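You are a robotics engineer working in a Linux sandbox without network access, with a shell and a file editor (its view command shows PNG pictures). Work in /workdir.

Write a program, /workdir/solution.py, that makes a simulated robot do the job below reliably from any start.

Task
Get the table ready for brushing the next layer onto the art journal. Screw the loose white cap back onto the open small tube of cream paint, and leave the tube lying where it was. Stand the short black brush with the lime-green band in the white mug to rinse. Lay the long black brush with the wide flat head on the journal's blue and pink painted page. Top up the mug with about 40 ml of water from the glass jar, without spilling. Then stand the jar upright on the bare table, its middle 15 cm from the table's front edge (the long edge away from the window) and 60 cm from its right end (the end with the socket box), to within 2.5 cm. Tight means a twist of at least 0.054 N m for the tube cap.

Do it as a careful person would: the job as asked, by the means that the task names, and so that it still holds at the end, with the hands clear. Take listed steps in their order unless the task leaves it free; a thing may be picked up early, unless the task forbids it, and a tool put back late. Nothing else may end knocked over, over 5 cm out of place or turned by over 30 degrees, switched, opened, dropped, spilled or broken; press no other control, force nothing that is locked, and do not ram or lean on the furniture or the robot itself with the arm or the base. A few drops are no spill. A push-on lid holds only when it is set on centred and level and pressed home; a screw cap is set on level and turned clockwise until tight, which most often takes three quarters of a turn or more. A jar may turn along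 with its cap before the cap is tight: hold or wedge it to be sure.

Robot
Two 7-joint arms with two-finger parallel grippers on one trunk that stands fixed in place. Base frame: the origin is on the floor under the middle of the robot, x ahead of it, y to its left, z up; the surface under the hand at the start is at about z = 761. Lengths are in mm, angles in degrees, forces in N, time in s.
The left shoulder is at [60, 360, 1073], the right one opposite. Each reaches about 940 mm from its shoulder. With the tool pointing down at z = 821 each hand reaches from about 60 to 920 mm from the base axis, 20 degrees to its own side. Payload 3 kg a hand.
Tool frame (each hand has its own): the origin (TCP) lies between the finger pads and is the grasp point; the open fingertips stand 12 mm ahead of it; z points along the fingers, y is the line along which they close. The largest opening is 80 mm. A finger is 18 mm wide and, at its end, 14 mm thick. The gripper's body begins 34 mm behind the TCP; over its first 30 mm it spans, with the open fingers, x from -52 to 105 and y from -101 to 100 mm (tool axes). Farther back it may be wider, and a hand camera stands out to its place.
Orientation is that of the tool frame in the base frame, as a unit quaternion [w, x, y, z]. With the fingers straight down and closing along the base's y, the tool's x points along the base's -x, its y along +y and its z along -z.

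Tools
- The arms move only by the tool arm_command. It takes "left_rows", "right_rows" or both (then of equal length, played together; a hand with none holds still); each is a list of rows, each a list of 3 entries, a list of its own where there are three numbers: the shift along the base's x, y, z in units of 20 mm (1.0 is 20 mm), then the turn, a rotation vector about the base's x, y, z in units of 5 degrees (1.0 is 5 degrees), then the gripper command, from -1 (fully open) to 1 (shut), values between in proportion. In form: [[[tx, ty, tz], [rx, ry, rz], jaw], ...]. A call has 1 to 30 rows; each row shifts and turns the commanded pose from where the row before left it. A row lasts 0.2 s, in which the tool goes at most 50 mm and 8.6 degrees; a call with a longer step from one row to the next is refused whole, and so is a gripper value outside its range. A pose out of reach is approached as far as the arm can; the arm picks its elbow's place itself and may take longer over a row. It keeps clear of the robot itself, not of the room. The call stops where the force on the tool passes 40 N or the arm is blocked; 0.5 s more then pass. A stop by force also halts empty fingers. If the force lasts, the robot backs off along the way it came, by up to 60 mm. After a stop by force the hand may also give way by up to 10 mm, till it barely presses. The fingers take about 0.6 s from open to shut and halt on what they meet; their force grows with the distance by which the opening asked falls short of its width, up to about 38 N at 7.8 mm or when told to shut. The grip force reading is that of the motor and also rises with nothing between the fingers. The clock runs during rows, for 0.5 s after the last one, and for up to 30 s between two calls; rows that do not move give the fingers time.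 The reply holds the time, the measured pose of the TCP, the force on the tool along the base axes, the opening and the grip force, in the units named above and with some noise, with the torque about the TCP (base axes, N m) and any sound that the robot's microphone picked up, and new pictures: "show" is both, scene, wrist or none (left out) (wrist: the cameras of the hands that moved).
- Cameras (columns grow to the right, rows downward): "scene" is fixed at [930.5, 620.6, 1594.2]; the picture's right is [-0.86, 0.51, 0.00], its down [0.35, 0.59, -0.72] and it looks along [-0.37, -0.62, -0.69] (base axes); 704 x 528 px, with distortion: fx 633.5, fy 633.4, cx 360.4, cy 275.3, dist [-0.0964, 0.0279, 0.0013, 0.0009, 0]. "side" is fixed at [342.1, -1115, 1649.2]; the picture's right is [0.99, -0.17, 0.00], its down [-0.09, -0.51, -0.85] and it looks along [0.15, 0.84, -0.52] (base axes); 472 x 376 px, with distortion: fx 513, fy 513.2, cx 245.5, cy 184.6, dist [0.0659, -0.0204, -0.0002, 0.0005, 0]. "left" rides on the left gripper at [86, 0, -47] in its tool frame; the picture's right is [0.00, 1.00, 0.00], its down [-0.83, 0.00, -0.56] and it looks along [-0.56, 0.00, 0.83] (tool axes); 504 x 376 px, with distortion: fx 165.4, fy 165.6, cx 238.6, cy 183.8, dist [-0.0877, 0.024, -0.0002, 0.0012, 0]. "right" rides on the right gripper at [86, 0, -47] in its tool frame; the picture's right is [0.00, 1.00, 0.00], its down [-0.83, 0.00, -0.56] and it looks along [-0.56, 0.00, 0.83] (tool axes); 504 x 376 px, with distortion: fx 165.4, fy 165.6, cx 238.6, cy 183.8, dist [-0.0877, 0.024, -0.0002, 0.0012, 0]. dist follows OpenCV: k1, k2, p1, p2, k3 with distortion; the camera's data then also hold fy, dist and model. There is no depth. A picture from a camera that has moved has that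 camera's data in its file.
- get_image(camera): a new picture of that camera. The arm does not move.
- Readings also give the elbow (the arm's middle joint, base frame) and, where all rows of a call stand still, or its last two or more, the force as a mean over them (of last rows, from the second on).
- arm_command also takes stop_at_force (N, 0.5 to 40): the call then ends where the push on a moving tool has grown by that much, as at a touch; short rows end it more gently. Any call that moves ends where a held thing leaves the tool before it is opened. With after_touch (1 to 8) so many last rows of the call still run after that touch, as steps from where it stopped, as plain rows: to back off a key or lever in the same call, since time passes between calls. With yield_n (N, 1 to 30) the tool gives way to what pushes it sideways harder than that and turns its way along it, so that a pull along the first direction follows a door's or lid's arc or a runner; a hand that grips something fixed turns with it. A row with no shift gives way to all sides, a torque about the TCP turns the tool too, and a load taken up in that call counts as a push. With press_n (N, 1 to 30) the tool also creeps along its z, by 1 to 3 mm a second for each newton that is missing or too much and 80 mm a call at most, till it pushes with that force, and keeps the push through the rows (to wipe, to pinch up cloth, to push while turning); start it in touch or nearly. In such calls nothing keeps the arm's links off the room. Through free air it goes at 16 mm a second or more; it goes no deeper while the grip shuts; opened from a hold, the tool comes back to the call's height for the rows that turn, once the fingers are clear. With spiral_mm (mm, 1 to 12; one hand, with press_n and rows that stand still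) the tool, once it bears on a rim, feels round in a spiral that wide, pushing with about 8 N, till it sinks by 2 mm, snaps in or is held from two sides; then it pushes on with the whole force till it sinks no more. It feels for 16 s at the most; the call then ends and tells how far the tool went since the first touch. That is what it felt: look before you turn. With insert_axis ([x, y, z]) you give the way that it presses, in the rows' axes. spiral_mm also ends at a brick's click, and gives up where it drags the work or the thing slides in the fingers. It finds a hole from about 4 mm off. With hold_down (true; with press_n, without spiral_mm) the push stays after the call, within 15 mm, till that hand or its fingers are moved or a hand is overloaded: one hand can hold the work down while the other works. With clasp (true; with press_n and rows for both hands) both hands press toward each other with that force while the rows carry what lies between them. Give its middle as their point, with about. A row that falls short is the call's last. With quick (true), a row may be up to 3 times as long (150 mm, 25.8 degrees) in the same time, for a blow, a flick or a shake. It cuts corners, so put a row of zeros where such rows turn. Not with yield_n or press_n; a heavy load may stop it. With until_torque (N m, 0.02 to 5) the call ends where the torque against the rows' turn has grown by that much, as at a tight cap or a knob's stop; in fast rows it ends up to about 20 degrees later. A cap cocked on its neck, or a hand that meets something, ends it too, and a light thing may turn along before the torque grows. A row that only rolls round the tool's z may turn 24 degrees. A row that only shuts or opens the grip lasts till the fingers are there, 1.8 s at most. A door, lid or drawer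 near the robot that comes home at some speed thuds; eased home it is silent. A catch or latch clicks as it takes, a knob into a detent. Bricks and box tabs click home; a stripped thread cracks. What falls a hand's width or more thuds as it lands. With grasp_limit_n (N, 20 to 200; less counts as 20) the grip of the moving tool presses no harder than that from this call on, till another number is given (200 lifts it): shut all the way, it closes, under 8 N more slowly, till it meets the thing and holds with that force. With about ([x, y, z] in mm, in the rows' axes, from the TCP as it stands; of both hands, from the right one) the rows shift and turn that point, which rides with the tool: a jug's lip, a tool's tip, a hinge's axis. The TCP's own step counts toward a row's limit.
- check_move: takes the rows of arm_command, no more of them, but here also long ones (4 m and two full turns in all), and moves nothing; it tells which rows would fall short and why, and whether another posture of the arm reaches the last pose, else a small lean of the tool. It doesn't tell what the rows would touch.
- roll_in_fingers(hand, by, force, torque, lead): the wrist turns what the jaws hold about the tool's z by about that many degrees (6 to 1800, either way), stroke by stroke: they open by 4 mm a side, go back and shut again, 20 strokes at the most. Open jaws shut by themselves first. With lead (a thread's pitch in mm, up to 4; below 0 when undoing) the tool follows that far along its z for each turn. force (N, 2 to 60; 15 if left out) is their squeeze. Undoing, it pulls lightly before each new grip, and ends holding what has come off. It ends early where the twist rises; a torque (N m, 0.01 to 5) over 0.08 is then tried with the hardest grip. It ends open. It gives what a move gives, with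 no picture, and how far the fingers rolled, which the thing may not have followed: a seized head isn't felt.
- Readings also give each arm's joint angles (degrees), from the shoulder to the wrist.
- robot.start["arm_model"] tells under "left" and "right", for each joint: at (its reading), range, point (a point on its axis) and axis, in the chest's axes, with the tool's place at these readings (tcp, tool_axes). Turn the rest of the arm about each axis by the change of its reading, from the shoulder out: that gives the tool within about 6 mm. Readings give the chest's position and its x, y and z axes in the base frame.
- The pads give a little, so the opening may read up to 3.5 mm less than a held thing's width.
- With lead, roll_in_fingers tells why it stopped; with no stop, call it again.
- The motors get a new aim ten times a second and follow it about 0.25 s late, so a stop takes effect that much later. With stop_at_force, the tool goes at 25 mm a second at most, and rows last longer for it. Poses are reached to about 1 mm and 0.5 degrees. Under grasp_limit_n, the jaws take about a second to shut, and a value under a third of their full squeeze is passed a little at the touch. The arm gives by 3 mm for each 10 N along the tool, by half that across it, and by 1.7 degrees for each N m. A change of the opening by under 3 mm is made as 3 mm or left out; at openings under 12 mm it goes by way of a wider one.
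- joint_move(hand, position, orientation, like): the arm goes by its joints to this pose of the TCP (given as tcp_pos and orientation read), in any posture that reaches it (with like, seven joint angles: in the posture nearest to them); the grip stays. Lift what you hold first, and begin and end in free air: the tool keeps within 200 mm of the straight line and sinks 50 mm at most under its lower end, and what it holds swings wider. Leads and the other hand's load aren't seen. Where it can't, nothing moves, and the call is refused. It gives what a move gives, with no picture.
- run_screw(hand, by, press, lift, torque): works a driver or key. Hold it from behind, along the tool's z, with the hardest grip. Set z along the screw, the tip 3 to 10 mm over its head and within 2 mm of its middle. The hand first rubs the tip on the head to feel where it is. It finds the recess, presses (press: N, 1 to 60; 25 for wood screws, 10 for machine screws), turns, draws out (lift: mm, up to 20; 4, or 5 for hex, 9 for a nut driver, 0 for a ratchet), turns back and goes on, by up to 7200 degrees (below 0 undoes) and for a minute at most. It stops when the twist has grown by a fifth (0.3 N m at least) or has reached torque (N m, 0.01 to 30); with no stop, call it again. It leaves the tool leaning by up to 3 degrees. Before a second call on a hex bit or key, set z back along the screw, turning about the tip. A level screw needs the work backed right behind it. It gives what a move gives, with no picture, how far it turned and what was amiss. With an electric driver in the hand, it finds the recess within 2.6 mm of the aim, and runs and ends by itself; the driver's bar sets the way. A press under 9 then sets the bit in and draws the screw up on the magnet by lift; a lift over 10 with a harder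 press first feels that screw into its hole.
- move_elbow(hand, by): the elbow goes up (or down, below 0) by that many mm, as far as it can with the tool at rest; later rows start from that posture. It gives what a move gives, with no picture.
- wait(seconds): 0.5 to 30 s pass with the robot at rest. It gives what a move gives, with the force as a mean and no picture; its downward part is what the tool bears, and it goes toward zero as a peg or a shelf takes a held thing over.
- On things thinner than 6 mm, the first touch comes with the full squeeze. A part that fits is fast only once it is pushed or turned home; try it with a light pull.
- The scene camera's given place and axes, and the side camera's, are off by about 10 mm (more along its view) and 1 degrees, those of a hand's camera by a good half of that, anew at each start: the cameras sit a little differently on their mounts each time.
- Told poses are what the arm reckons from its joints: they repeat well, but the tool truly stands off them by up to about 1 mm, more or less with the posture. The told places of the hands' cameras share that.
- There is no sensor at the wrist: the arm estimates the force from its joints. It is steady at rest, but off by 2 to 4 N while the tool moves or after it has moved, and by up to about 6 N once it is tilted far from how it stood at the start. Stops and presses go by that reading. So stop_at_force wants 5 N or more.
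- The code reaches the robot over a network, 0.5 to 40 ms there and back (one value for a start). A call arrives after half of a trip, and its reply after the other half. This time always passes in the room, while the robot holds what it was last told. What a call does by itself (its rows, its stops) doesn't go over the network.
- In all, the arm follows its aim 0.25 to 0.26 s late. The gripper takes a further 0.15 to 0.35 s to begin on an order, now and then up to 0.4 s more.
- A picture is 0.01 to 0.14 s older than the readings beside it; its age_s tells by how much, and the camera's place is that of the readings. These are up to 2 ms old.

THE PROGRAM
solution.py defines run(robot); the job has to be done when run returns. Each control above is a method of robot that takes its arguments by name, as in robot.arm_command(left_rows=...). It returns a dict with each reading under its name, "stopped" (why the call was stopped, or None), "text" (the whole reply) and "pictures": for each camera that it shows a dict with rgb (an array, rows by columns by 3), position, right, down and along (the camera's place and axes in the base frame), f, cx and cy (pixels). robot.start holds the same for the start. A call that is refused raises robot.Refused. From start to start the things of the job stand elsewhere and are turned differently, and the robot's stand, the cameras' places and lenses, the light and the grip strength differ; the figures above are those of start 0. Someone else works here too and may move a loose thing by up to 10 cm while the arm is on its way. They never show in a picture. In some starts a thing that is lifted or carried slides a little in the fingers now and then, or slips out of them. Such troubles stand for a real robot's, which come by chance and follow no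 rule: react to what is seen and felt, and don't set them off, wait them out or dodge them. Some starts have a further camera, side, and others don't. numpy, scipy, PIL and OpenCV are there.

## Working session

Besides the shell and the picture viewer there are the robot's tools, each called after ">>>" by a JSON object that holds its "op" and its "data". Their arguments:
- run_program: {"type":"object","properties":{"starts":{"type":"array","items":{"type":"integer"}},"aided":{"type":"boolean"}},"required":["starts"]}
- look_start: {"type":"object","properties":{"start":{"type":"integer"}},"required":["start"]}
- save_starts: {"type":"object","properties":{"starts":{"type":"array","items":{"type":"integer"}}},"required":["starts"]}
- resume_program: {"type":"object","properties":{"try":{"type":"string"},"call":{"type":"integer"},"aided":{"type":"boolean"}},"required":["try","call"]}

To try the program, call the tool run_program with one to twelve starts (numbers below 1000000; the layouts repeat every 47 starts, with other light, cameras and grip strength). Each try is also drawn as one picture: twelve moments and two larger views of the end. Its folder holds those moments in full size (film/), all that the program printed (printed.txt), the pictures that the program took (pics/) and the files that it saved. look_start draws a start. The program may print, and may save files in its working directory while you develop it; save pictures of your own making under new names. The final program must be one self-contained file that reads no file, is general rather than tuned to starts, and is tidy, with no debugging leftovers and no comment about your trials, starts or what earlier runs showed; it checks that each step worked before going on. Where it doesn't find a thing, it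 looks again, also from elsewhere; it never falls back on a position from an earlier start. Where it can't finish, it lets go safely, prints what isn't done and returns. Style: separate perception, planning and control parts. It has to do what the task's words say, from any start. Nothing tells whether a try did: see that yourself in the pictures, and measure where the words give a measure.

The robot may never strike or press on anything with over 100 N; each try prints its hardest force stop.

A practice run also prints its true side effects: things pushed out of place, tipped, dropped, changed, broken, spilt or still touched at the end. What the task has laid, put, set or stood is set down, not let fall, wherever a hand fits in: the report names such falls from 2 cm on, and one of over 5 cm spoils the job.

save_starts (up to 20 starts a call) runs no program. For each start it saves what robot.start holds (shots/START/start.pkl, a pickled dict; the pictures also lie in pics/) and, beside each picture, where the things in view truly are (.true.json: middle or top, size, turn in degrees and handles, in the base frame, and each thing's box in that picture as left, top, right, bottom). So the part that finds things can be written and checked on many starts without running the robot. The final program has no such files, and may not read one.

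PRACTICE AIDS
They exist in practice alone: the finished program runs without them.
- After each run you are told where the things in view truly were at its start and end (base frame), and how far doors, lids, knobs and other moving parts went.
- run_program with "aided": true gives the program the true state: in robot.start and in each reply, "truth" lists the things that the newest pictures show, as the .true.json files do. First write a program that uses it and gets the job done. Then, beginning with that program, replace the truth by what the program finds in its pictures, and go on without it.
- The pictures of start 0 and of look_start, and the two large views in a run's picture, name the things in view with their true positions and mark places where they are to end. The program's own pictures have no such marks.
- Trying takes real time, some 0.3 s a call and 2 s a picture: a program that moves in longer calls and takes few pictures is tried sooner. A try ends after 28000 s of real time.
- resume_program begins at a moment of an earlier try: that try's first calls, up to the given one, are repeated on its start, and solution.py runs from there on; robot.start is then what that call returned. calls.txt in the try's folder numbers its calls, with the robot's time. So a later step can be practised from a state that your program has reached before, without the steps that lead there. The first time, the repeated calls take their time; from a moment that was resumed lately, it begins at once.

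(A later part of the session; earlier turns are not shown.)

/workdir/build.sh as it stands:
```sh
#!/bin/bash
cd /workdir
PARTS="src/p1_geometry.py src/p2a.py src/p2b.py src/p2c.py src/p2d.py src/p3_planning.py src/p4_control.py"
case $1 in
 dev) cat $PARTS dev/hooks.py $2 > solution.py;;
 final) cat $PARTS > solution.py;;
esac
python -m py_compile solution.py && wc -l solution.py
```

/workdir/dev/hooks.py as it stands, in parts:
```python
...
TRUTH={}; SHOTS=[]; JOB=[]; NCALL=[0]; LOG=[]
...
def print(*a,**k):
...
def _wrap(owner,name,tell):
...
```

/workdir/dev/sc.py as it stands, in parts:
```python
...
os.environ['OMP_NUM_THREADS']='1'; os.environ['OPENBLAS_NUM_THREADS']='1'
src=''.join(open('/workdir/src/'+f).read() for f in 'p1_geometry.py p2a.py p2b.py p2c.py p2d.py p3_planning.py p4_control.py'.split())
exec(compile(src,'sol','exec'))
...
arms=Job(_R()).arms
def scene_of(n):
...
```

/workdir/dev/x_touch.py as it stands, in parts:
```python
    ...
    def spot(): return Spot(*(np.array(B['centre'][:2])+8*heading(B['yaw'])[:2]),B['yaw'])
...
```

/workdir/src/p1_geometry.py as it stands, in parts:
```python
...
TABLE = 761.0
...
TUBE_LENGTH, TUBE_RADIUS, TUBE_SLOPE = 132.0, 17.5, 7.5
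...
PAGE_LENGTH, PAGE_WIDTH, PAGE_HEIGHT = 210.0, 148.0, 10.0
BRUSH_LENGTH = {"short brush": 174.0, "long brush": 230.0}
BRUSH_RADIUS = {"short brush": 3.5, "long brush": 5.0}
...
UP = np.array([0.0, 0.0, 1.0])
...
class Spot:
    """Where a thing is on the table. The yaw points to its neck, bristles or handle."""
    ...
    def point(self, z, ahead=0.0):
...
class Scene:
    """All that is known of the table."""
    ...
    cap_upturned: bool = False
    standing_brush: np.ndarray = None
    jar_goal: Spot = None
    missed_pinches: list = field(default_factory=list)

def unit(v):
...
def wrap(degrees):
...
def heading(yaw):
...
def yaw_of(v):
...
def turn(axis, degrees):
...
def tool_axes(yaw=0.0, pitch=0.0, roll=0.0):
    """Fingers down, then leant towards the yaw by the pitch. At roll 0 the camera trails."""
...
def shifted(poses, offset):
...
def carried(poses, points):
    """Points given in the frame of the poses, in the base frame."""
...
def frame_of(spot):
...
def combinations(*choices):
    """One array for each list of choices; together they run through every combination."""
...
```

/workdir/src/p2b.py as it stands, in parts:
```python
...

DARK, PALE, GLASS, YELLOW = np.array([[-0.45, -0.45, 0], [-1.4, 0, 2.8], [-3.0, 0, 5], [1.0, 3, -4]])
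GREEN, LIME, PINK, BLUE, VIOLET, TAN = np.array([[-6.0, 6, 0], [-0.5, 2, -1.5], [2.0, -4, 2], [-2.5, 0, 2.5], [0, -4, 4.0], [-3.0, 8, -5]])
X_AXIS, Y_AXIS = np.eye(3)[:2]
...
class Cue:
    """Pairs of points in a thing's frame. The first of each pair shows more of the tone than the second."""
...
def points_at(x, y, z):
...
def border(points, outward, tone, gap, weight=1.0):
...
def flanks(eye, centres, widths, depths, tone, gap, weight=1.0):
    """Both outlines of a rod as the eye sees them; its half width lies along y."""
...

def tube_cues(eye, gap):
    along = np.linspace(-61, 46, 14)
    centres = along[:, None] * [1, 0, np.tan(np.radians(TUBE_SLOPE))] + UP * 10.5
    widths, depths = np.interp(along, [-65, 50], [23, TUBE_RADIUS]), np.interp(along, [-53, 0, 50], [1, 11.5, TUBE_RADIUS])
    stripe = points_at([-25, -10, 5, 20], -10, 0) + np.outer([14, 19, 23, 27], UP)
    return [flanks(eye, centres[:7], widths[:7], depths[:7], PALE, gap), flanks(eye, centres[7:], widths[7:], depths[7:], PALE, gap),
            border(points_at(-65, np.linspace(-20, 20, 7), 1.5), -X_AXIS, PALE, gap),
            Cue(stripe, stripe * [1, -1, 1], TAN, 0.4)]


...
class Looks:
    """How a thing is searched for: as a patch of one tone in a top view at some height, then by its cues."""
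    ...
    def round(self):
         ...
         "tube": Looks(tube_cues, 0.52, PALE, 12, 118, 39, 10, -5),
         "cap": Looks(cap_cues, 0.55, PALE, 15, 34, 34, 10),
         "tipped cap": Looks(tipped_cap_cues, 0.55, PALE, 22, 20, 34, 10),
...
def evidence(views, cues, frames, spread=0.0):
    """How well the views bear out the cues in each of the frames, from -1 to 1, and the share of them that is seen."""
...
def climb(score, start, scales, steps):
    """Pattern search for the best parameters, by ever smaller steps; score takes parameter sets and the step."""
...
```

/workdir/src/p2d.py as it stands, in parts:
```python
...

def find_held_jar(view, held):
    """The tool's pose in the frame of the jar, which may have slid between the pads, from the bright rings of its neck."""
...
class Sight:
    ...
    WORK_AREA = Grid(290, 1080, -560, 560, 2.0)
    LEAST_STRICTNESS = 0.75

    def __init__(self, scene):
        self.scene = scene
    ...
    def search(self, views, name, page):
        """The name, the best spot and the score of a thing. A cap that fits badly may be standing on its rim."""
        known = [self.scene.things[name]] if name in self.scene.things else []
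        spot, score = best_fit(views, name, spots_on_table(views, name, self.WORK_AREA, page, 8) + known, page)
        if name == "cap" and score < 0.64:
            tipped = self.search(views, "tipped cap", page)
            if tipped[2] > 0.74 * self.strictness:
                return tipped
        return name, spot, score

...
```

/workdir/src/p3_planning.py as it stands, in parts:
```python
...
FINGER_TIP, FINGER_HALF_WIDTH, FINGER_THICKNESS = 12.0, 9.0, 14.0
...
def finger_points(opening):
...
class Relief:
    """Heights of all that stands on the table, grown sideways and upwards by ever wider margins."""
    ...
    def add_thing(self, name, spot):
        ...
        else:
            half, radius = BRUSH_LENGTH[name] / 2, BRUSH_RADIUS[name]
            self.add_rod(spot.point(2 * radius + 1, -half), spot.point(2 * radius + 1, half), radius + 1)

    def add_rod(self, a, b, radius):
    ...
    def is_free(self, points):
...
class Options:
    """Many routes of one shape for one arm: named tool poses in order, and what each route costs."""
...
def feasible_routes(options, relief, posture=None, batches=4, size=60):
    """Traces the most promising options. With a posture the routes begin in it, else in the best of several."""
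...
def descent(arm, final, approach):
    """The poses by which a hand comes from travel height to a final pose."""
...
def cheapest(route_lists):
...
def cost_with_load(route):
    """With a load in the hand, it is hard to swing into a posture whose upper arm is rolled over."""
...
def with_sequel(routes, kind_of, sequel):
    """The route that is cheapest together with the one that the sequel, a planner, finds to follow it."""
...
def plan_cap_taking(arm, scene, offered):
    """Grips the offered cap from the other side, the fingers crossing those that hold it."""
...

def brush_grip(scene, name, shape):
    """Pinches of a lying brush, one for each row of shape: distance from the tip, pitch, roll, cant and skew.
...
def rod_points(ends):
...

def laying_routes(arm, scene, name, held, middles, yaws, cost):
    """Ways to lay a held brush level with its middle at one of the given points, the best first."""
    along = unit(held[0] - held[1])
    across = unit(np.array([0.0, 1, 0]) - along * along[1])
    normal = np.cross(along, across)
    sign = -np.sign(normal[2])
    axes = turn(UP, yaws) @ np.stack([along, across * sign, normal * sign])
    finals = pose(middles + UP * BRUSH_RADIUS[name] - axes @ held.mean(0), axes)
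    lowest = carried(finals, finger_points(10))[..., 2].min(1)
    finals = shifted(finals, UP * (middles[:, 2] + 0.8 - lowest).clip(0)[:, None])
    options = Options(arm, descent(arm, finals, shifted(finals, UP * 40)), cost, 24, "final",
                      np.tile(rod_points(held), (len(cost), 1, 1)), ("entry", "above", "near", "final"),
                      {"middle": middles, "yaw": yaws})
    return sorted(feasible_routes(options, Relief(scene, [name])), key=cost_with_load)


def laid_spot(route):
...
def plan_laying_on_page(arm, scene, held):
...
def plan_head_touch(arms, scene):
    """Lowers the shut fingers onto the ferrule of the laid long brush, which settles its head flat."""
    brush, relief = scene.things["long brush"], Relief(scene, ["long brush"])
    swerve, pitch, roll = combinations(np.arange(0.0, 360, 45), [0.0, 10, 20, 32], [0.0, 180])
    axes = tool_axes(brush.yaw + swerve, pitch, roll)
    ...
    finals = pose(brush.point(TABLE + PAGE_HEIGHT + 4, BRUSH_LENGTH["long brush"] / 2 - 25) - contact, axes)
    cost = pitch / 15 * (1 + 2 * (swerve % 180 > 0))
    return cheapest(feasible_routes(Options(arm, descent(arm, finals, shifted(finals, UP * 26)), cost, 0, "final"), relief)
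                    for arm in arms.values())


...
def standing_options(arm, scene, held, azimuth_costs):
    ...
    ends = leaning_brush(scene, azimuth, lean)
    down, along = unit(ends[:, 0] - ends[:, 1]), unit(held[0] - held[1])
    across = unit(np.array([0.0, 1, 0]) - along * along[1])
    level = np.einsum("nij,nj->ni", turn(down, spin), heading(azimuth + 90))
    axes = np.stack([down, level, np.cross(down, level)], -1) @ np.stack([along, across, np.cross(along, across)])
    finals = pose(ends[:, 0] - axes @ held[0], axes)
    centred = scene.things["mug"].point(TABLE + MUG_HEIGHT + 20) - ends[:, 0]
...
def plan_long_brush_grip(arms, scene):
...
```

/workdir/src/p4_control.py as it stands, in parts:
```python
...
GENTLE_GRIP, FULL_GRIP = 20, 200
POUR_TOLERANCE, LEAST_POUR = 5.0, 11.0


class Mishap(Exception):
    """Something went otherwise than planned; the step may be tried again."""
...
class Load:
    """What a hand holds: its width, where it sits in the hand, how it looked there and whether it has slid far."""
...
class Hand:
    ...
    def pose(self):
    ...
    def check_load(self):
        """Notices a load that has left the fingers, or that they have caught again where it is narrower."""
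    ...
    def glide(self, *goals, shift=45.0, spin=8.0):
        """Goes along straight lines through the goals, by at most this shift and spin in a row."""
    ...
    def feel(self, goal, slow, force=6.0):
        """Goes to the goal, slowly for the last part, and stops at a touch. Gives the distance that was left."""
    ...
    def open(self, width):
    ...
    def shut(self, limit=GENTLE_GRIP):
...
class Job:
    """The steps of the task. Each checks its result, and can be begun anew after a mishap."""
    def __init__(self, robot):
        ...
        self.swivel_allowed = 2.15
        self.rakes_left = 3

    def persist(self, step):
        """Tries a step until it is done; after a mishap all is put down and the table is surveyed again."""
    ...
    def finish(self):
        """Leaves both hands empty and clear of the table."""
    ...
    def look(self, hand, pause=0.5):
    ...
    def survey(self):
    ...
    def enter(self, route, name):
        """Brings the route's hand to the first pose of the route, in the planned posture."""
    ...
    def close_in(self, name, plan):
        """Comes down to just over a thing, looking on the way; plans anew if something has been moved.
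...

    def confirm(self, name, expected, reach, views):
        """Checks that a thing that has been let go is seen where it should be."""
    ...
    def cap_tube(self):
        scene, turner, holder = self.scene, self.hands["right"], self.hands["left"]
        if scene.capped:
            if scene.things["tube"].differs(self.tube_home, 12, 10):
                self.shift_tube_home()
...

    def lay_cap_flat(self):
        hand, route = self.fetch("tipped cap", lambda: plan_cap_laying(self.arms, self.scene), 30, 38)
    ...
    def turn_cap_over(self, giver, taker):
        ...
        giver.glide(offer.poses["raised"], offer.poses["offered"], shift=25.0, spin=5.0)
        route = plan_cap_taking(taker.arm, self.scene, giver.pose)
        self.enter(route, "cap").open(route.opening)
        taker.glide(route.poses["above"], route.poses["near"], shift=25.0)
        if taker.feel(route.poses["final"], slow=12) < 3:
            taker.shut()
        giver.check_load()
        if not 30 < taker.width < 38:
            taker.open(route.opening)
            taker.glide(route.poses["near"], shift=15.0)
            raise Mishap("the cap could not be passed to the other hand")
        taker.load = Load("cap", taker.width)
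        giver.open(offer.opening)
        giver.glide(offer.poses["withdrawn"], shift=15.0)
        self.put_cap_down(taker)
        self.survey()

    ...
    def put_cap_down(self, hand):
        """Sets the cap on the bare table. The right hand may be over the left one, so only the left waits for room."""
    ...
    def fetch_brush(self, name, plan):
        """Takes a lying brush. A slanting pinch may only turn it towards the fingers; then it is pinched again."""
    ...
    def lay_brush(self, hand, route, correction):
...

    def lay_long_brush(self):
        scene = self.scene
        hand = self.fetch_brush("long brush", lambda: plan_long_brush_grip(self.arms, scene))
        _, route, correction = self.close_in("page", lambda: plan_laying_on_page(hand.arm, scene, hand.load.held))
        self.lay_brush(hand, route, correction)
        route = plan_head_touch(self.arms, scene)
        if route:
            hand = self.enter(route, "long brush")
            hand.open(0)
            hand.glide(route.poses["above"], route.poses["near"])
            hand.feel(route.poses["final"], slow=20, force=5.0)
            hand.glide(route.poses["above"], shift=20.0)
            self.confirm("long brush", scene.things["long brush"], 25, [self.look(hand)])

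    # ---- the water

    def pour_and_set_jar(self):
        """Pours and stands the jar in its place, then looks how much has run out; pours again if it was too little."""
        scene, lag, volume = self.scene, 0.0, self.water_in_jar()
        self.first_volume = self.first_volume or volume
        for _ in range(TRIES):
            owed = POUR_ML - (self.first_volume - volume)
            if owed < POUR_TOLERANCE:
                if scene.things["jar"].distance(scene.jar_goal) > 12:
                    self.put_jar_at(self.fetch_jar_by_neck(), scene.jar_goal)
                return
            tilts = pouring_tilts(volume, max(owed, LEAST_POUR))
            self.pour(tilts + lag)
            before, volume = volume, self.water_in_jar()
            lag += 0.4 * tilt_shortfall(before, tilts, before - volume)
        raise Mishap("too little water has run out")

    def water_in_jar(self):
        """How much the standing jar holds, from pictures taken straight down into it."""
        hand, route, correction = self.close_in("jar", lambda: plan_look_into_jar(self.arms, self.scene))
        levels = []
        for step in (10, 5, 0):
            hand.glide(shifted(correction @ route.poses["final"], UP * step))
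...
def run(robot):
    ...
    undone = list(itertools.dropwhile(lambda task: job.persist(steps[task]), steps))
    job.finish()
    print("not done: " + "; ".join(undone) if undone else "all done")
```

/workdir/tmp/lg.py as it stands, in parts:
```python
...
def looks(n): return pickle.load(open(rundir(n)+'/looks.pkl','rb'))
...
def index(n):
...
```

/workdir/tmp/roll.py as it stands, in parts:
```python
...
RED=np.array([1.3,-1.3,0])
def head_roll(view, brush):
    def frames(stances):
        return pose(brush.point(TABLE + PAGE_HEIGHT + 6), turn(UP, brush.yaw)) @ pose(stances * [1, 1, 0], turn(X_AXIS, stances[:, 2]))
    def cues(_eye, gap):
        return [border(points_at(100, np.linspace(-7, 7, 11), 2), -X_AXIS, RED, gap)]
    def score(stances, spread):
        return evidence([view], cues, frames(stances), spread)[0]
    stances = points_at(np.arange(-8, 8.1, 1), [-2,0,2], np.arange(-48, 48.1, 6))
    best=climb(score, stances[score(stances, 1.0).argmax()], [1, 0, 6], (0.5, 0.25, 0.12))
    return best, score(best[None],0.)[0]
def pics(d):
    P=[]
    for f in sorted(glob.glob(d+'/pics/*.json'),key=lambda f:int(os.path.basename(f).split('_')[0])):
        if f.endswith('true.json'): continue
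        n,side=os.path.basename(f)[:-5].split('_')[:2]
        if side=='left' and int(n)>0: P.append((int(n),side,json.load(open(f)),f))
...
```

```bash
cd /workdir && cp -r src tmp/src_bak59 && python - <<'E'
import re
def sub(f,a,b):
    s=open(f).read(); assert s.count(a)==1,(f,a,s.count(a)); open(f,'w').write(s.replace(a,b))
G,A,B,C,D,P,K=['src/'+x for x in 'p1_geometry.py p2a.py p2b.py p2c.py p2d.py p3_planning.py p4_control.py'.split()]
sub(G,"    standing_brush: np.ndarray = None\n","    standing_brush: np.ndarray = None\n    head_askew: bool = False\n")
# ---- edgewise tube
sub(B,'''def tube_cues(eye, gap):
    along = np.linspace(-61, 46, 14)
    centres = along[:, None] * [1, 0, np.tan(np.radians(TUBE_SLOPE))] + UP * 10.5
    widths, depths = np.interp(along, [-65, 50], [23, TUBE_RADIUS]), np.interp(along, [-53, 0, 50], [1, 11.5, TUBE_RADIUS])
    stripe = points_at([-25, -10, 5, 20], -10, 0) + np.outer([14, 19, 23, 27], UP)
    return [flanks(eye, centres[:7], widths[:7], depths[:7], PALE, gap), flanks(eye, centres[7:], widths[7:], depths[7:], PALE, gap),
            border(points_at(-65, np.linspace(-20, 20, 7), 1.5), -X_AXIS, PALE, gap),
            Cue(stripe, stripe * [1, -1, 1], TAN, 0.4)]
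''','''def tube_flanks(eye, gap, edgewise=False):
    """The outline of the tube lying flat, or resting on one edge with its crimp upright."""
    along = np.linspace(-61, 46, 14)
    broad, narrow = np.interp(along, [-65, 50], [23, TUBE_RADIUS]), np.interp(along, [-53, 0, 50], [1, 11.5, TUBE_RADIUS])
    heights, widths, depths = (broad, narrow, broad) if edgewise else (10.5 + along * np.tan(np.radians(TUBE_SLOPE)), broad, narrow)
    centres = np.outer(along, X_AXIS) + np.outer(heights, UP)
    return [flanks(eye, centres[half], widths[half], depths[half], PALE, gap) for half in (slice(7), slice(7, None))]


def tube_cues(eye, gap):
    stripe = points_at([-25, -10, 5, 20], -10, 0) + np.outer([14, 19, 23, 27], UP)
    return tube_flanks(eye, gap) + [border(points_at(-65, np.linspace(-20, 20, 7), 1.5), -X_AXIS, PALE, gap),
                                    Cue(stripe, stripe * [1, -1, 1], TAN, 0.4)]
''')
sub(B,'''         "cap": Looks(''','''         "edgewise tube": Looks(lambda eye, gap: tube_flanks(eye, gap, True), 0.52, PALE, 24, 112, 26, 10, -5),
         "cap": Looks(''')
sub(B,"DARK, PALE, GLASS, YELLOW = np.array([[-0.45, -0.45, 0], [-1.4, 0, 2.8], [-3.0, 0, 5], [1.0, 3, -4]])",
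      "DARK, PALE, GLASS, YELLOW, RED = np.array([[-0.45, -0.45, 0], [-1.4, 0, 2.8], [-3.0, 0, 5], [1.0, 3, -4], [1.3, -1.3, 0]])")
sub(D,'''    LEAST_STRICTNESS = 0.75
''','''    LEAST_STRICTNESS = 0.75
    UPSET = {"cap": ("tipped cap", 0.64, 0.74), "tube": ("edgewise tube", 0.74, 0.66)}
''')
sub(D,'''A cap that fits badly may be standing on its rim."""''','''A cap or tube that fits badly may be standing on its edge."""''')
sub(D,'''        if name == "cap" and score < 0.64:
            tipped = self.search(views, "tipped cap", page)
            if tipped[2] > 0.74 * self.strictness:
                return tipped
''','''        if name in self.UPSET:
            upset_name, doubtful, convincing = self.UPSET[name]
            upset = score < doubtful and self.search(views, upset_name, page)
            if upset and upset[2] > max(score, convincing * self.strictness):
                return upset
''')
sub(D,'''def find_held_jar(view, held):''','''def head_roll(view, brush):
    """How far the head of the long brush on the page is seen to be rolled, from the line at which its bristles begin."""
    def cues(_eye, gap):
        return [border(points_at(100, np.linspace(-7, 7, 11), 2), -X_AXIS, RED, gap)]

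    def score(stances, spread):
        return evidence([view], cues, lying @ pose(stances * [1, 1, 0], turn(X_AXIS, stances[:, 2])), spread)[0]

    lying = shifted(frame_of(brush), UP * (TABLE + PAGE_HEIGHT + 6))
    stances = points_at(np.arange(-8, 8.1, 1), [-2, 0, 2], np.arange(-48, 48.1, 6))
    best = climb(score, stances[score(stances, 1.0).argmax()], [1, 0, 6], (0.5, 0.25, 0.12))
    return abs(best[2]) if score(best[None], 0.0)[0] > 0.15 else 0.0


def find_held_jar(view, held):''')
sub(P,'''        else:
            half, radius = BRUSH_LENGTH''','''        elif name == "edgewise tube":
            self.add_rod(spot.point(48, 10 - TUBE_LENGTH / 2), spot.point(38, TUBE_LENGTH / 2 - 15), TUBE_RADIUS)
        else:
            half, radius = BRUSH_LENGTH''')
sub(P,'''def brush_grip(scene, name, shape):''','''def plan_toppling(arms, scene):
    """Sweeps the shut fingers across the upright crimp of a tube that rests on its edge."""
    tube, relief = scene.things["edgewise tube"], Relief(scene, ["edgewise tube"])
    side, swerve, pitch, roll = combinations([90.0, -90], np.arange(0.0, 360, 45), [0.0, 15, 30], [0.0, 180])
    across, axes = heading(tube.yaw + side), tool_axes(tube.yaw + swerve, pitch, roll)
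    finals = pose(tube.point(TABLE + 35, 14 - TUBE_LENGTH / 2) - 30 * across - FINGER_TIP * axes[..., 2], axes)
    later = {"swept": shifted(finals, 50 * across), "lifted": shifted(finals, 50 * across + UP * 50)}
    cost = pitch / 15 + ~relief.is_free(tube.point(0.0, [-50, 0, 50]) + 40 * across[:, None])
    return cheapest(feasible_routes(Options(arm, descent(arm, finals, shifted(finals, UP * 40)) | later, cost, 0, "final"), relief)
                    for arm in arms.values())


def brush_grip(scene, name, shape):''')
sub(P,'''def laying_routes(arm, scene, name, held, middles, yaws, cost):
    """Ways to lay a held brush level with its middle at one of the given points, the best first."""
    along = unit(held[0] - held[1])
    across = unit(np.array([0.0, 1, 0]) - along * along[1])
    normal = np.cross(along, across)
    sign = -np.sign(normal[2])
    axes = turn(UP, yaws) @ np.stack([along, across * sign, normal * sign])
    finals = pose(middles + UP * BRUSH_RADIUS[name] - axes @ held.mean(0), axes)
    lowest = carried(finals, finger_points(10))[..., 2].min(1)
    finals = shifted(finals, UP * (middles[:, 2] + 0.8 - lowest).clip(0)[:, None])
    options = Options(arm, descent(arm, finals, shifted(finals, UP * 40)), cost, 24, "final",
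                      np.tile(rod_points(held), (len(cost), 1, 1)), ("entry", "above", "near", "final"),
                      {"middle": middles, "yaw": yaws})
    return sorted(feasible_routes(options, Relief(scene, [name])), key=cost_with_load)
''','''def hold_on_brush(held):
    """The tool's pose as seen from the middle of the held brush; x points to its tip and z to the side of the hand."""
    along = unit(held[0] - held[1])
    across = unit(Y_AXIS - along * along[1]) * -np.sign(along[0])
    axes = np.stack([along, across, np.cross(along, across)])
    return pose(-axes @ held.mean(0), axes)


def carrying_options(arm, finals, held, cost, later=(), **notes):
    """Routes that bring a held brush down to the final poses."""
    poses = descent(arm, finals, shifted(finals, UP * 40))
    return Options(arm, poses | dict(later), cost, 24, "final", np.tile(rod_points(held), (len(cost), 1, 1)), tuple(poses), notes)


def laying_routes(arm, scene, name, held, middles, yaws, cost):
    """Ways to lay a held brush level with its middle at one of the given points, the best first."""
    finals = pose(middles + UP * BRUSH_RADIUS[name], turn(UP, yaws)) @ hold_on_brush(held)
    lowest = carried(finals, finger_points(10))[..., 2].min(1)
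    finals = shifted(finals, UP * (middles[:, 2] + 0.8 - lowest).clip(0)[:, None])
    options = carrying_options(arm, finals, held, cost, middle=middles, yaw=yaws)
    return sorted(feasible_routes(options, Relief(scene, [name])), key=cost_with_load)
''')
sub(P,'''    """Lowers the shut fingers onto the ferrule of the laid long brush, which settles its head flat."""''',
      '''    """Lowers the shut fingers onto the ferrule of the laid long brush, which settles its head flat, and looks along it."""''')
sub(P,"combinations(np.arange(0.0, 360, 45), [0.0, 10, 20, 32], [0.0, 180])","combinations([0.0, 45, 135, 180, 225, 315], [0.0, 10, 20, 32], [0.0, 180])")
sub(P,'''    cost = pitch / 15 * (1 + 2 * (swerve % 180 > 0))
    return cheapest(feasible_routes(Options(arm, descent(arm, finals, shifted(finals, UP * 26)), cost, 0, "final"), relief)
                    for arm in arms.values())
''','''    later = {"peering": shifted(finals, UP * 34 + 20 * heading(yaw_of(axes[..., 0]))), "away": shifted(finals, UP * 116)}
    cost = pitch / 15 + (1 + pitch / 8) * (swerve % 180 > 0)
    return cheapest(feasible_routes(Options(arm, descent(arm, finals, shifted(finals, UP * 26)) | later, cost, 0, "final"), relief)
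                    for arm in arms.values())


def plan_brush_offering(giver, taker, scene, held):
    """Holds the long brush out over the bare table, with its far side towards the other arm."""
    x, height, slope = combinations([120.0, 60], [160.0, 200], [0.0, 30, -30, 180, 150, -150])
    frames = pose(np.stack([scene.jar_goal.x + x, 0 * x, TABLE + height], -1),
                  turn(X_AXIS, -90 * np.sign(giver.shoulder[1])) @ turn(UP, slope))
    offered = frames @ hold_on_brush(held)
    options = carrying_options(giver, offered, held, height / 100 + (slope % 180 > 0),
                               {"withdrawn": shifted(offered, 100 * frames[:, :3, 2])})
    return with_sequel([replace(route, cost=cost_with_load(route)) for route in feasible_routes(options, Relief(scene))],
                       lambda route: route.poses["final"].tobytes(),
                       lambda route: plan_brush_taking(taker, scene, route.poses["final"], held))


def plan_brush_taking(arm, scene, offered, held):
    """Pinches the offered brush from the far side, next to the fingers that hold it."""
    given = hold_on_brush(held)
    ahead, pitch, roll = combinations(given[0, 3] + [-36, 36], [0.0, -22, 22], [0.0, 180])
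    holds = pose(np.outer(ahead, X_AXIS) + UP * 5, tool_axes(0, pitch, roll))
    finals = offered @ np.linalg.inv(given) @ pose(np.zeros(3), turn(X_AXIS, 180)) @ holds
    ends = carried(np.linalg.inv(holds), np.outer([0.5, -0.5], X_AXIS) * BRUSH_LENGTH["long brush"])
    options = Options(arm, descent(arm, finals, shifted(finals, -80 * finals[:, :3, 2])), (ahead / 35) ** 2 + (pitch / 25) ** 2, 30,
                      "final", notes={"held": ends})
    return with_sequel(feasible_routes(options, Relief(scene)), lambda route: route.notes["held"].tobytes(),
                       lambda route: plan_laying_on_page(arm, scene, route.notes["held"]))
''')
sub(P,'''    down, along = unit(ends[:, 0] - ends[:, 1]), unit(held[0] - held[1])
    across = unit(np.array([0.0, 1, 0]) - along * along[1])
''','''    down = unit(ends[:, 0] - ends[:, 1])
''')
sub(P,"@ np.stack([along, across, np.cross(along, across)])\n    finals = pose(ends[:, 0]","@ hold_on_brush(held)[:3, :3]\n    finals = pose(ends[:, 0]")
# ---- control
sub(K,"POUR_TOLERANCE, LEAST_POUR = 5.0, 11.0\n","POUR_TOLERANCE, LEAST_POUR = 5.0, 11.0\nFLAT_WITHIN = 13.0\n")
sub(K,"        self.rakes_left = 3\n","        self.rakes_left, self.turnovers_left = 3, 4\n")
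sub(K,'''        if scene.capped:
            if scene.things["tube"]''','''        if "edgewise tube" in scene.things:
            self.topple_tube()
        if scene.capped:
            if scene.things["tube"]''')
sub(K,'''    def lay_cap_flat(self):''','''    def topple_tube(self):
        hand, route, correction = self.close_in("edgewise tube", lambda: plan_toppling(self.arms, self.scene))
        hand.feel(correction @ route.poses["final"], slow=10)
        hand.glide(correction @ route.poses["swept"], correction @ route.poses["lifted"], shift=6.0)
        self.survey()
        if "tube" not in self.scene.things:
            raise Mishap("the tube still rests on its edge")

    def lay_cap_flat(self):''')
sub(K,'''        route = plan_cap_taking(taker.arm, self.scene, giver.pose)
        self.enter(route, "cap").open(route.opening)
        taker.glide(route.poses["above"], route.poses["near"], shift=25.0)
        if taker.feel(route.poses["final"], slow=12) < 3:
            taker.shut()
        giver.check_load()
        if not 30 < taker.width < 38:
            taker.open(route.opening)
            taker.glide(route.poses["near"], shift=15.0)
            raise Mishap("the cap could not be passed to the other hand")
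        taker.load = Load("cap", taker.width)
        giver.open(offer.opening)
        giver.glide(offer.poses["withdrawn"], shift=15.0)
        self.put_cap_down(taker)
''','''        self.pass_on(giver, offer, plan_cap_taking(taker.arm, self.scene, giver.pose))
        self.put_cap_down(taker)
''')
sub(K,'''    def confirm(self, name, expected''','''    def pass_on(self, giver, offer, route):
        """The route's hand takes what the giver holds out; the giver lets go only if the other hand has it too."""
        load = giver.load
        taker = self.enter(route, load.name)
        taker.open(route.opening)
        taker.glide(route.poses["above"], route.poses["near"], shift=25.0)
        if taker.feel(route.poses["final"], slow=12) < 3:
            taker.shut()
        giver.check_load()
        if taker.width < 2.5 or abs(taker.width - load.width) > 5:
            taker.open(route.opening)
            taker.glide(route.poses["near"], shift=15.0)
            raise Mishap(f"the {load.name} could not be passed to the other hand")
        taker.load = Load(load.name, taker.width, route.notes.get("held"))
        giver.open(offer.opening)
        giver.glide(offer.poses["withdrawn"], shift=15.0)

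    def confirm(self, name, expected''')
s=open(K).read(); a=s.index("    def lay_long_brush(self):"); b=s.index("    # ---- the water")
s=s[:a]+'''    def lay_long_brush(self):
        """Lays the brush on the page. A head that will not settle flat lies on its back, and is turned over."""
        scene = self.scene
        hand = self.fetch_brush("long brush", lambda: plan_long_brush_grip(self.arms, scene))
        if scene.head_askew:
            hand = self.turn_brush_over(hand)
        _, route, correction = self.close_in("page", lambda: plan_laying_on_page(hand.arm, scene, hand.load.held))
        self.lay_brush(hand, route, correction)
        scene.head_askew = not any(self.settle_head() for _ in range(2))
        if scene.head_askew and self.turnovers_left:
            raise Mishap("the long brush lies on its back")

    def settle_head(self):
        """Touches the head of the laid long brush down, if a hand can get there; tells whether it looks flat."""
        route = plan_head_touch(self.arms, self.scene)
        if route is None:
            return True
        hand = self.enter(route, "long brush")
        hand.open(0)
        hand.glide(route.poses["above"], route.poses["near"])
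        hand.feel(route.poses["final"], slow=20, force=8.0)
        hand.glide(route.poses["near"], route.poses["peering"], shift=12.0)
        close_view = self.look(hand, 1.0)
        hand.glide(route.poses["away"], shift=20.0)
        self.confirm("long brush", self.scene.things["long brush"], 25, [close_view, self.look(hand)])
        return head_roll(close_view, self.scene.things["long brush"]) < FLAT_WITHIN

    def turn_brush_over(self, giver):
        """Passes the long brush to the other hand, which takes it from the far side; gives that hand."""
        self.scene.head_askew, self.turnovers_left = False, self.turnovers_left - 1
        taker, = (hand for hand in self.hands.values() if hand is not giver)
        offer = plan_brush_offering(giver.arm, taker.arm, self.scene, giver.load.held)
        self.enter(offer, "long brush").glide(offer.poses["above"], offer.poses["final"], shift=25.0, spin=5.0)
        self.pass_on(giver, offer, plan_brush_taking(taker.arm, self.scene, giver.pose, giver.load.held))
        return taker

'''+s[b:]
open(K,'w').write(s)
sub(K,'''    job.finish()
    print(''','''    job.finish()
    if job.scene.head_askew:
        undone.append("settle the long brush's head flat on the page")
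    print(''')
E
cat > tmp/t_off.py <<'E'
exec(open('/workdir/dev/sc.py').read())
import glob
from multiprocessing import Pool
def old_hold(held):
    along = unit(held[0] - held[1]); across = unit(np.array([0.0, 1, 0]) - along * along[1]); normal = np.cross(along, across); sign = -np.sign(normal[2])
    return np.stack([along, across * sign, normal * sign])
def one(n):
    t=time.time(); sc=scene_of(n); sc.things.pop('short brush',None)
    g=plan_long_brush_grip(arms,sc)
    if g is None: return n,'no grip'
    assert np.allclose(old_hold(g.notes['held']),hold_on_brush(g.notes['held'])[:3,:3])
    lay=plan_laying_on_page(arms[g.side],sc,g.notes['held']); sc.things['long brush']=laid_spot(lay)
    out=[n,g.side]
    for k in range(2):
        ht=plan_head_touch(arms,sc)
        if ht: p=ht.poses['final']; out.append(('touch',ht.side,round(np.degrees(np.arccos(-p[2,2]))),round(float(wrap(yaw_of(p[:3,0])-sc.things['long brush'].yaw)))))
        else: out.append('NO TOUCH')
        g=plan_long_brush_grip(arms,sc)
        if g is None: out.append('NO GRIP'); break
        del sc.things['long brush']
        other=arms['left' if g.side=='right' else 'right']
        o=plan_brush_offering(arms[g.side],other,sc,g.notes['held'])
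        if o is None: out.append(('NO OFFER',g.side,g.notes['shape'])); break
        tk=plan_brush_taking(other,sc,o.poses['final'],g.notes['held'])
        lay=plan_laying_on_page(other,sc,tk.notes['held']); sc.things['long brush']=laid_spot(lay)
        out.append((g.side,g.notes['shape'][:3].tolist(),round(o.cost,1)))
    return out,round(time.time()-t)
N=sorted(int(os.path.basename(f)[:-4]) for f in glob.glob('/workdir/tmp/scenes/*.pkl'))
with Pool(2) as p:
    for r in p.imap(one,N[::2]): print(r,flush=True)
E
timeout 500 python tmp/t_off.py
```

```text
([0, 'right', ('touch', 'left', 0, -180), ('left', [110.0, 0.0, 0.0], np.float64(2.5)), ('touch', 'left', 0, -180), ('left', [110.0, 0.0, 0.0], np.float64(2.5))], 22)
([2, 'right', ('touch', 'left', 0, -180), ('left', [110.0, 0.0, 0.0], np.float64(2.5)), ('touch', 'left', 0, -180), ('left', [110.0, 0.0, 0.0], np.float64(2.5))], 28)
([4, 'right', ('touch', 'left', 0, -180), ('left', [110.0, 0.0, 0.0], np.float64(2.5)), ('touch', 'left', 0, 180), ('left', [110.0, 0.0, 0.0], np.float64(2.5))], 22)
([6, 'right', ('touch', 'left', 0, -180), ('left', [110.0, 0.0, 0.0], np.float64(2.4)), ('touch', 'left', 0, -180), ('left', [110.0, 0.0, 0.0], np.float64(2.4))], 21)
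([8, 'right', ('touch', 'left', 0, -180), ('left', [110.0, 0.0, 0.0], np.float64(2.5)), ('touch', 'left', 0, -180), ('left', [110.0, 0.0, 0.0], np.float64(2.5))], 26)
([10, 'right', ('touch', 'left', 0, -180), ('left', [110.0, 0.0, 0.0], np.float64(2.4)), ('touch', 'left', 0, -180), ('left', [110.0, 0.0, 0.0], np.float64(2.4))], 22)
([12, 'right', ('touch', 'left', 0, -180), ('left', [110.0, 0.0, 0.0], np.float64(2.5)), ('touch', 'left', 0, -180), ('left', [110.0, 0.0, 0.0], np.float64(2.5))], 27)
([14, 'right', ('touch', 'left', 0, -180), ('left', [110.0, 0.0, 0.0], np.float64(2.6)), ('touch', 'left', 0, -180), ('left', [110.0, 0.0, 0.0], np.float64(2.6))], 26)
/workdir/tmp/t_off.py:16: RuntimeWarning: invalid value encountered in arccos
  if ht: p=ht.poses['final']; out.append(('touch',ht.side,round(np.degrees(np.arccos(-p[2,2]))),round(float(wrap(yaw_of(p[:3,0])-sc.things['long brush'].yaw)))))
multiprocessing.pool.RemoteTraceback: 
"""
Traceback (most recent call last):
  File "/workdir/tmp/t_off.py", line 16, in one
    if ht: p=ht.poses['final']; out.append(('touch',ht.side,round(np.degrees(np.arccos(-p[2,2]))),round(float(wrap(yaw_of(p[:3,0])-sc.things['long brush'].yaw)))))
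                                                            ~~~~~^^^^^^^^^^^^^^^^^^^^^^^^^^^^^^^^
ValueError: cannot convert float NaN to integer
"""

The above exception was the direct cause of the following exception:

Traceback (most recent call last):
  File "/workdir/tmp/t_off.py", line 30, in <module>
    for r in p.imap(one,N[::2]): print(r,flush=True)
             ~~~~~~^^^^^^^^^^^^
ValueError: cannot convert float NaN to integer
```

```bash
cd /workdir && cat > dev/x_turn.py <<'E'

def _hr(r,v,b):
    t=TRUTH.get('wide flat brush',{})
    builtins.print('ROLL',NCALL[0],round(float(r),1),'true',t.get('tilt'),'pitch',round(np.degrees(np.arccos(np.clip(-v.tool[2,2],-1,1)))),'swerve',round(float(wrap(yaw_of(v.tool[:3,0])-b.yaw))))
_wrap(_G,'head_roll',_hr)
def _run(robot):
    if robot.start['t']>1:
        robot.start.setdefault('arm_model',pickle.load(open('/workdir/shots/0/start.pkl','rb'))['arm_model'])
        job=Job(robot); job.tube_home=Spot(429,129,0)
        builtins.print(job.persist(job.cap_tube)); job.finish(); return
    job=Job(robot)
    job.persist(job.lay_long_brush)
    builtins.print('FORCE',NCALL[0]); job.scene.head_askew=True
    job.persist(job.lay_long_brush)
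    job.finish()
    builtins.print('askew',job.scene.head_askew,job.turnovers_left)
E
./build.sh dev dev/x_turn.py; cat runs/059_start46/printed.txt | head -8; sed -n 150,185p runs/059_start46/calls.txt
```

```text
2647 solution.py
trouble: the tube slipped out of the fingers
trouble: the tube slipped out of the fingers
trouble: the fingers closed to 0 mm on the tube
trouble: the fingers closed to 0 mm on the tube
trouble: the fingers closed to 0 mm on the tube
trouble: the fingers closed to 0 mm on the tube
trouble: the fingers closed to 0 mm on the tube
trouble: the fingers closed to 0 mm on the tube
150 270.4 s get_image
151 272.2 s arm_command
152 273.2 s wait
153 273.2 s get_image
154 274.8 s arm_command
155 275.8 s wait
156 275.9 s get_image
157 277.3 s arm_command
158 279.8 s arm_command
159 281.5 s arm_command
160 283.9 s arm_command
161 286.0 s arm_command
162 290.6 s arm_command
163 292.6 s wait
164 294.3 s arm_command
165 296.5 s arm_command
166 299.3 s arm_command
167 300.9 s arm_command
168 301.6 s arm_command
169 304.3 s arm_command
170 308.8 s joint_move
171 310.9 s arm_command
172 313.9 s joint_move
173 315.8 s arm_command
174 316.8 s arm_command
175 317.8 s wait
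176 317.8 s get_image
177 320.0 s arm_command
178 321.0 s wait
179 321.0 s get_image
180 323.1 s arm_command
181 324.1 s wait
182 324.2 s get_image
183 326.5 s arm_command
184 327.5 s wait
185 327.6 s get_image
```

>>> {"op": "resume_program", "data": {"try": "059_start46", "call": 170, "aided": true}}

```text
start 46: the program ran to its end; ended at 1981 s after 894 calls; force stops 0; side effects: none; picture: runs/064_start46/film.png
truly, at the start (base frame, mm): small cream paint tube middle [430.0, 130.0, 772.0], turned -90.0 degrees; lime-banded brush middle [638.0, -21.0, 766.0], turned 1.0 degrees; rinsing mug middle [833.0, -45.0, 810.0], turned -100.0 degrees; wide flat brush middle [734.0, -248.0, 767.0], turned -171.0 degrees; art journal middle [667.0, 72.0, 766.0], turned -89.0 degrees; water jar middle [936.0, -184.0, 825.0], turned -93.0 degrees; table front top [345.0, 50.0, 760.0], turned -90.0 degrees; wide flat brush bristles middle [621.0, -266.0, 766.0], turned to 0.1 degrees (shut -45.0, open 45.0); cream paint dab middle [589.0, -112.0, 765.0], slid to -0.0 (shut 0.0, open 1.0); pink grid ruler middle [524.0, 179.0, 762.0], turned -91.0 degrees; peach paint dab middle [615.0, -118.0, 765.0], slid to -0.0 (shut 0.0, open 1.0); pink paint dab middle [636.0, -121.0, 765.0], slid to -0.0 (shut 0.0, open 1.0); ribbon offcut middle [573.0, 321.0, 762.0], its own corners [[555.0, 338.0, 762.0], [579.0, 299.0, 762.0], [591.0, 305.0, 762.0], [568.0, 343.0, 762.0]], 100% lying open; red paint dab middle [663.0, -121.0, 765.0], slid to -0.0 (shut 0.0, open 1.0); clip lever middle [670.0, 151.0, 777.0], turned to -1.5 degrees (shut -31.0, open 30.0); paint palette middle [659.0, -106.0, 762.0], turned -92.0 degrees
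truly, at the end (base frame, mm): small cream paint tube middle [428.0, 129.0, 772.0], turned 89.0 degrees; lime-banded brush middle [638.0, -21.0, 766.0], turned 1.0 degrees; rinsing mug middle [833.0, -45.0, 810.0], turned -100.0 degrees; wide flat brush middle [734.0, -248.0, 767.0], turned -171.0 degrees; art journal middle [667.0, 72.0, 766.0], turned -89.0 degrees; water jar middle [936.0, -184.0, 825.0], turned -93.0 degrees; table front top [345.0, 50.0, 760.0], turned -90.0 degrees; white canvas board middle [562.0, 580.0, 761.0], turned -87.0 degrees
truly, parts that move: wide flat brush bristles turns from -45 (shut) to 45 (open) degrees: 0.1 at the start, 0.1 to 0.1 on the way, 0.1 at the end; cream paint dab slides from 0 (shut) to 1 (open) mm: -0 at the start, -0 to -0 on the way, -0 at the end; peach paint dab slides from 0 (shut) to 1 (open) mm: -0 at the start, -0 to -0 on the way, -0 at the end; pink paint dab slides from 0 (shut) to 1 (open) mm: -0 at the start, -0 to -0 on the way, -0 at the end; red paint dab slides from 0 (shut) to 1 (open) mm: -0 at the start, -0 to -0 on the way, -0 at the end; clip lever turns from -31 (shut) to 30 (open) degrees: -1.5 at the start, -1.5 to -1.5 on the way, -1.5 at the end; painted page turns from 0 (shut) to 180 (open) degrees: -0 at the start, -0 to -0 on the way, -0 at the end; lime-banded brush bristles turns from -45 (shut) to 45 (open) degrees: 0.1 at the start, 0.1 to 0.1 on the way, 0.1 at the end
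trouble: the tube still rests on its edge
trouble: the tube still rests on its edge
trouble: the tube still rests on its edge
trouble: the tube still rests on its edge
trouble: the tube still rests on its edge
trouble: the tube still rests on its edge
trouble: the tube still rests on its edge
  STOP 879 roll_in_fingers the twist at the wrist rose to the torque asked for
True
cpu 282
```

```bash
cd /workdir && ls runs | tail -2
```

```text
063_start160
064_start46
```

```bash
cd /workdir && python - <<'E'
import pickle,numpy as np
np.set_printoptions(suppress=True,precision=1,linewidth=200)
S=pickle.load(open('runs/064_start46/looks.pkl','rb')); L=pickle.load(open('runs/064_start46/log.pkl','rb'))
last=None
for s in S:
    t=[t for t in s['truth'] or [] if t['name']=='small cream paint tube']
    if t:
        k=(t[0]['centre'],t[0]['yaw'],t[0]['tilt'])
        if k!=last: print(s['call'],s['where'][-2:],k,t[0].get('size'),s['things'].get('edgewise tube'))
        last=k
calls=[s['call'] for s in S if 'topple_tube' in s['where'] and s['where'][-1]=='close_in']
for c in calls[2::3][:8]:
    print('--',c)
    for l in L[c:c+4]:
        side='left' if 'left_rows' in l[2] else 'right'
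        print(l[0],l[1],side,l[3].get(side+'_tcp_pos'),l[3].get(side+'_orientation'),l[3].get('stopped'),len(l[2].get(side+'_rows',[])))
E
grep -E "tube" runs/064_start46/dbg.txt | head -40
```

```text
7 ['survey', 'look_around'] ([440.0, 78.0, 781.0], 101.0, 93) [46.0, 35.0, 132.0] None
66 ['survey', 'look_around'] ([452.0, 79.0, 781.0], 74.0, 93) [46.0, 35.0, 132.0] (439.72264231633824, 83.92739052315862, -80.00975821248176)
170 ['survey', 'look_around'] ([441.0, 82.0, 781.0], 100.0, 93) [46.0, 35.0, 132.0] (452.95491502812524, 80.64471741852424, -105.8514082682594)
274 ['survey', 'look_around'] ([453.0, 84.0, 781.0], 72.0, 93) [46.0, 35.0, 132.0] (441.20960947799836, 87.24852136862002, -81.83189184329588)
378 ['survey', 'look_around'] ([441.0, 86.0, 781.0], 99.0, 93) [46.0, 35.0, 132.0] (452.65491502812523, 79.64471741852422, -108.4092555679506)
482 ['survey', 'look_around'] ([453.0, 86.0, 781.0], 72.0, 93) [46.0, 35.0, 132.0] (441.52264231633825, 91.42739052315864, -82.56760551217295)
586 ['survey', 'look_around'] ([443.0, 91.0, 781.0], 98.0, 93) [46.0, 35.0, 132.0] (454.3549150281252, 87.74471741852423, -108.51156945993823)
690 ['survey', 'look_around'] ([455.0, 94.0, 781.0], 70.0, 93) [46.0, 35.0, 132.0] (443.32264231633826, 96.62739052315864, -83.5907444320494)
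794 ['survey', 'look_around'] ([421.0, 108.0, 772.0], -31.0, 83) [46.0, 35.0, 132.0] (456.15491502812523, 94.24471741852423, -110.35321951571588)
869 ['cap_tube', 'set_cap_on_neck'] ([431.0, 59.0, 892.0], 1.0, 1) [46.0, 35.0, 132.0] None
872 ['cap_tube', 'set_cap_on_neck'] ([432.0, 59.0, 892.0], 1.0, 1) [46.0, 35.0, 132.0] None
875 ['cap_tube', 'set_cap_on_neck'] ([431.0, 59.0, 892.0], 1.0, 1) [46.0, 35.0, 132.0] None
892 ['cap_tube', 'put_tube_home'] ([428.0, 129.0, 772.0], 89.0, 82) [46.0, 35.0, 132.0] None
-- 56
57 arm_command right [401.7, 127.4, 817.6] [-0.002, 0.765, -0.643, 0.002] None 9
58 arm_command right [400.4, 129.9, 808.0] [0.001, 0.765, -0.643, -0.002] None 9
59 arm_command right [450.5, 138.4, 857.5] [0.001, 0.766, -0.643, 0.001] None 22
60 arm_command right [451.2, 138.2, 1091.1] [0.001, 0.766, -0.643, 0.001] None 10
-- 161
162 arm_command left [496.1, 121.9, 818.3] [-0.001, 0.506, 0.862, 0.0] None 8
163 arm_command left [495.9, 122.1, 807.5] [-0.001, 0.506, 0.862, 0.0] None 9
164 arm_command left [448.0, 136.8, 858.6] [0.0, 0.506, 0.862, 0.001] None 22
165 arm_command left [448.1, 136.4, 1090.9] [0.0, 0.506, 0.862, 0.001] None 10
-- 264
265 arm_command right [403.6, 132.6, 817.8] [0.001, 0.756, -0.654, -0.002] None 9
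266 arm_command right [404.5, 134.5, 808.1] [0.001, 0.756, -0.654, -0.002] None 9
267 arm_command right [453.2, 141.4, 857.8] [-0.003, 0.754, -0.657, 0.003] None 22
268 arm_command right [453.1, 141.5, 1091.6] [0.0, 0.754, -0.657, 0.002] None 10
-- 369
370 arm_command left [497.2, 120.0, 818.1] [0.0, 0.522, 0.853, 0.0] None 8
371 arm_command left [497.4, 119.6, 808.4] [0.001, 0.525, 0.851, 0.0] None 9
372 arm_command left [450.0, 135.2, 858.0] [-0.003, 0.528, 0.849, 0.001] None 22
373 arm_command left [450.3, 135.1, 1091.4] [0.0, 0.529, 0.849, 0.0] None 10
-- 472
473 arm_command right [404.6, 137.8, 817.4] [0.001, 0.752, -0.659, 0.001] None 9
474 arm_command right [405.2, 139.3, 807.7] [0.0, 0.749, -0.663, 0.001] None 9
475 arm_command right [454.2, 145.5, 858.1] [-0.001, 0.753, -0.658, -0.002] None 22
476 arm_command right [454.0, 145.4, 1091.0] [-0.001, 0.753, -0.658, -0.002] None 10
-- 577
578 arm_command left [499.2, 126.5, 818.0] [0.001, 0.525, 0.851, -0.002] None 9
579 arm_command left [499.0, 127.5, 807.8] [-0.003, 0.528, 0.849, 0.0] None 9
580 arm_command left [451.6, 143.9, 857.7] [0.002, 0.528, 0.849, 0.0] None 22
581 arm_command left [451.7, 143.8, 1091.2] [0.003, 0.528, 0.849, -0.001] None 10
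-- 680
681 arm_command right [407.1, 143.6, 817.6] [0.001, 0.747, -0.665, -0.001] None 9
682 arm_command right [408.1, 145.4, 808.0] [0.002, 0.744, -0.668, 0.004] None 9
683 arm_command right [457.2, 150.1, 857.9] [-0.003, 0.747, -0.665, 0.0] None 22
684 arm_command right [457.1, 149.9, 1091.2] [-0.003, 0.747, -0.665, 0.0] None 10
-- 785
786 arm_command left [502.4, 131.5, 818.2] [-0.001, 0.543, 0.84, 0.002] None 9
787 arm_command left [502.4, 132.2, 808.1] [0.004, 0.539, 0.842, 0.001] None 9
788 arm_command left [455.3, 150.6, 857.8] [-0.001, 0.539, 0.843, -0.002] None 22
789 arm_command left [455.6, 150.8, 1091.6] [-0.001, 0.539, 0.843, -0.003] None 10
45   dbg search best_fit tube [552.5 544.   -1.7] 0.52
45   dbg search best_fit edgewise tube [440.7  75.7 -78.1] 0.79
58   dbg topple_tube feel right 0.0
104   dbg search best_fit tube [552.8 544.   -1.5] 0.52
104   dbg search best_fit edgewise tube [ 452.2   78.7 -105.4] 0.77
104 trouble: the tube still rests on its edge
149   dbg search best_fit tube [552.8 544.   -1.7] 0.51
149   dbg search best_fit edgewise tube [ 452.5   79.4 -105.4] 0.77
163   dbg topple_tube feel left -0.5
208   dbg search best_fit tube [552.8 543.3  -2. ] 0.52
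208   dbg search best_fit edgewise tube [440.9  84.2 -80.1] 0.8
208 trouble: the tube still rests on its edge
253   dbg search best_fit tube [552.2 543.3  -1.7] 0.52
253   dbg search best_fit edgewise tube [441.2  81.9 -80.1] 0.8
266   dbg topple_tube feel right 0.1
312   dbg search best_fit tube [552.8 543.6  -2. ] 0.52
312   dbg search best_fit edgewise tube [ 453.2   82.6 -107.3] 0.75
312 trouble: the tube still rests on its edge
357   dbg search best_fit tube [552.5 543.6  -1.7] 0.52
357   dbg search best_fit edgewise tube [ 452.6   81.3 -107.3] 0.75
371   dbg topple_tube feel left 0.4
416   dbg search best_fit tube [552.5 543.6  -1.7] 0.52
416   dbg search best_fit edgewise tube [441.2  85.9 -81. ] 0.8
416 trouble: the tube still rests on its edge
461   dbg search best_fit tube [552.5 543.3  -1.9] 0.52
461   dbg search best_fit edgewise tube [441.2  87.1 -81. ] 0.8
474   dbg topple_tube feel right -0.3
520   dbg search best_fit tube [552.5 543.7  -1.7] 0.52
520   dbg search best_fit edgewise tube [ 452.5   82.9 -108. ] 0.75
520 trouble: the tube still rests on its edge
565   dbg search best_fit tube [552.2 543.4  -2.3] 0.52
565   dbg search best_fit edgewise tube [ 453.1   84.6 -108. ] 0.75
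577   dbg relocate best_fit edgewise tube [484.8 -16.2  84.3] 0.72
579   dbg topple_tube feel left -0.2
624   dbg search best_fit tube [552.8 543.6  -1.7] 0.52
624   dbg search best_fit edgewise tube [442.8  93.2 -81.7] 0.8
624 trouble: the tube still rests on its edge
669   dbg search best_fit tube [552.8 544.   -1.7] 0.52
669   dbg search best_fit edgewise tube [442.9  92.6 -81.7] 0.8
682   dbg topple_tube feel right -0.1
```

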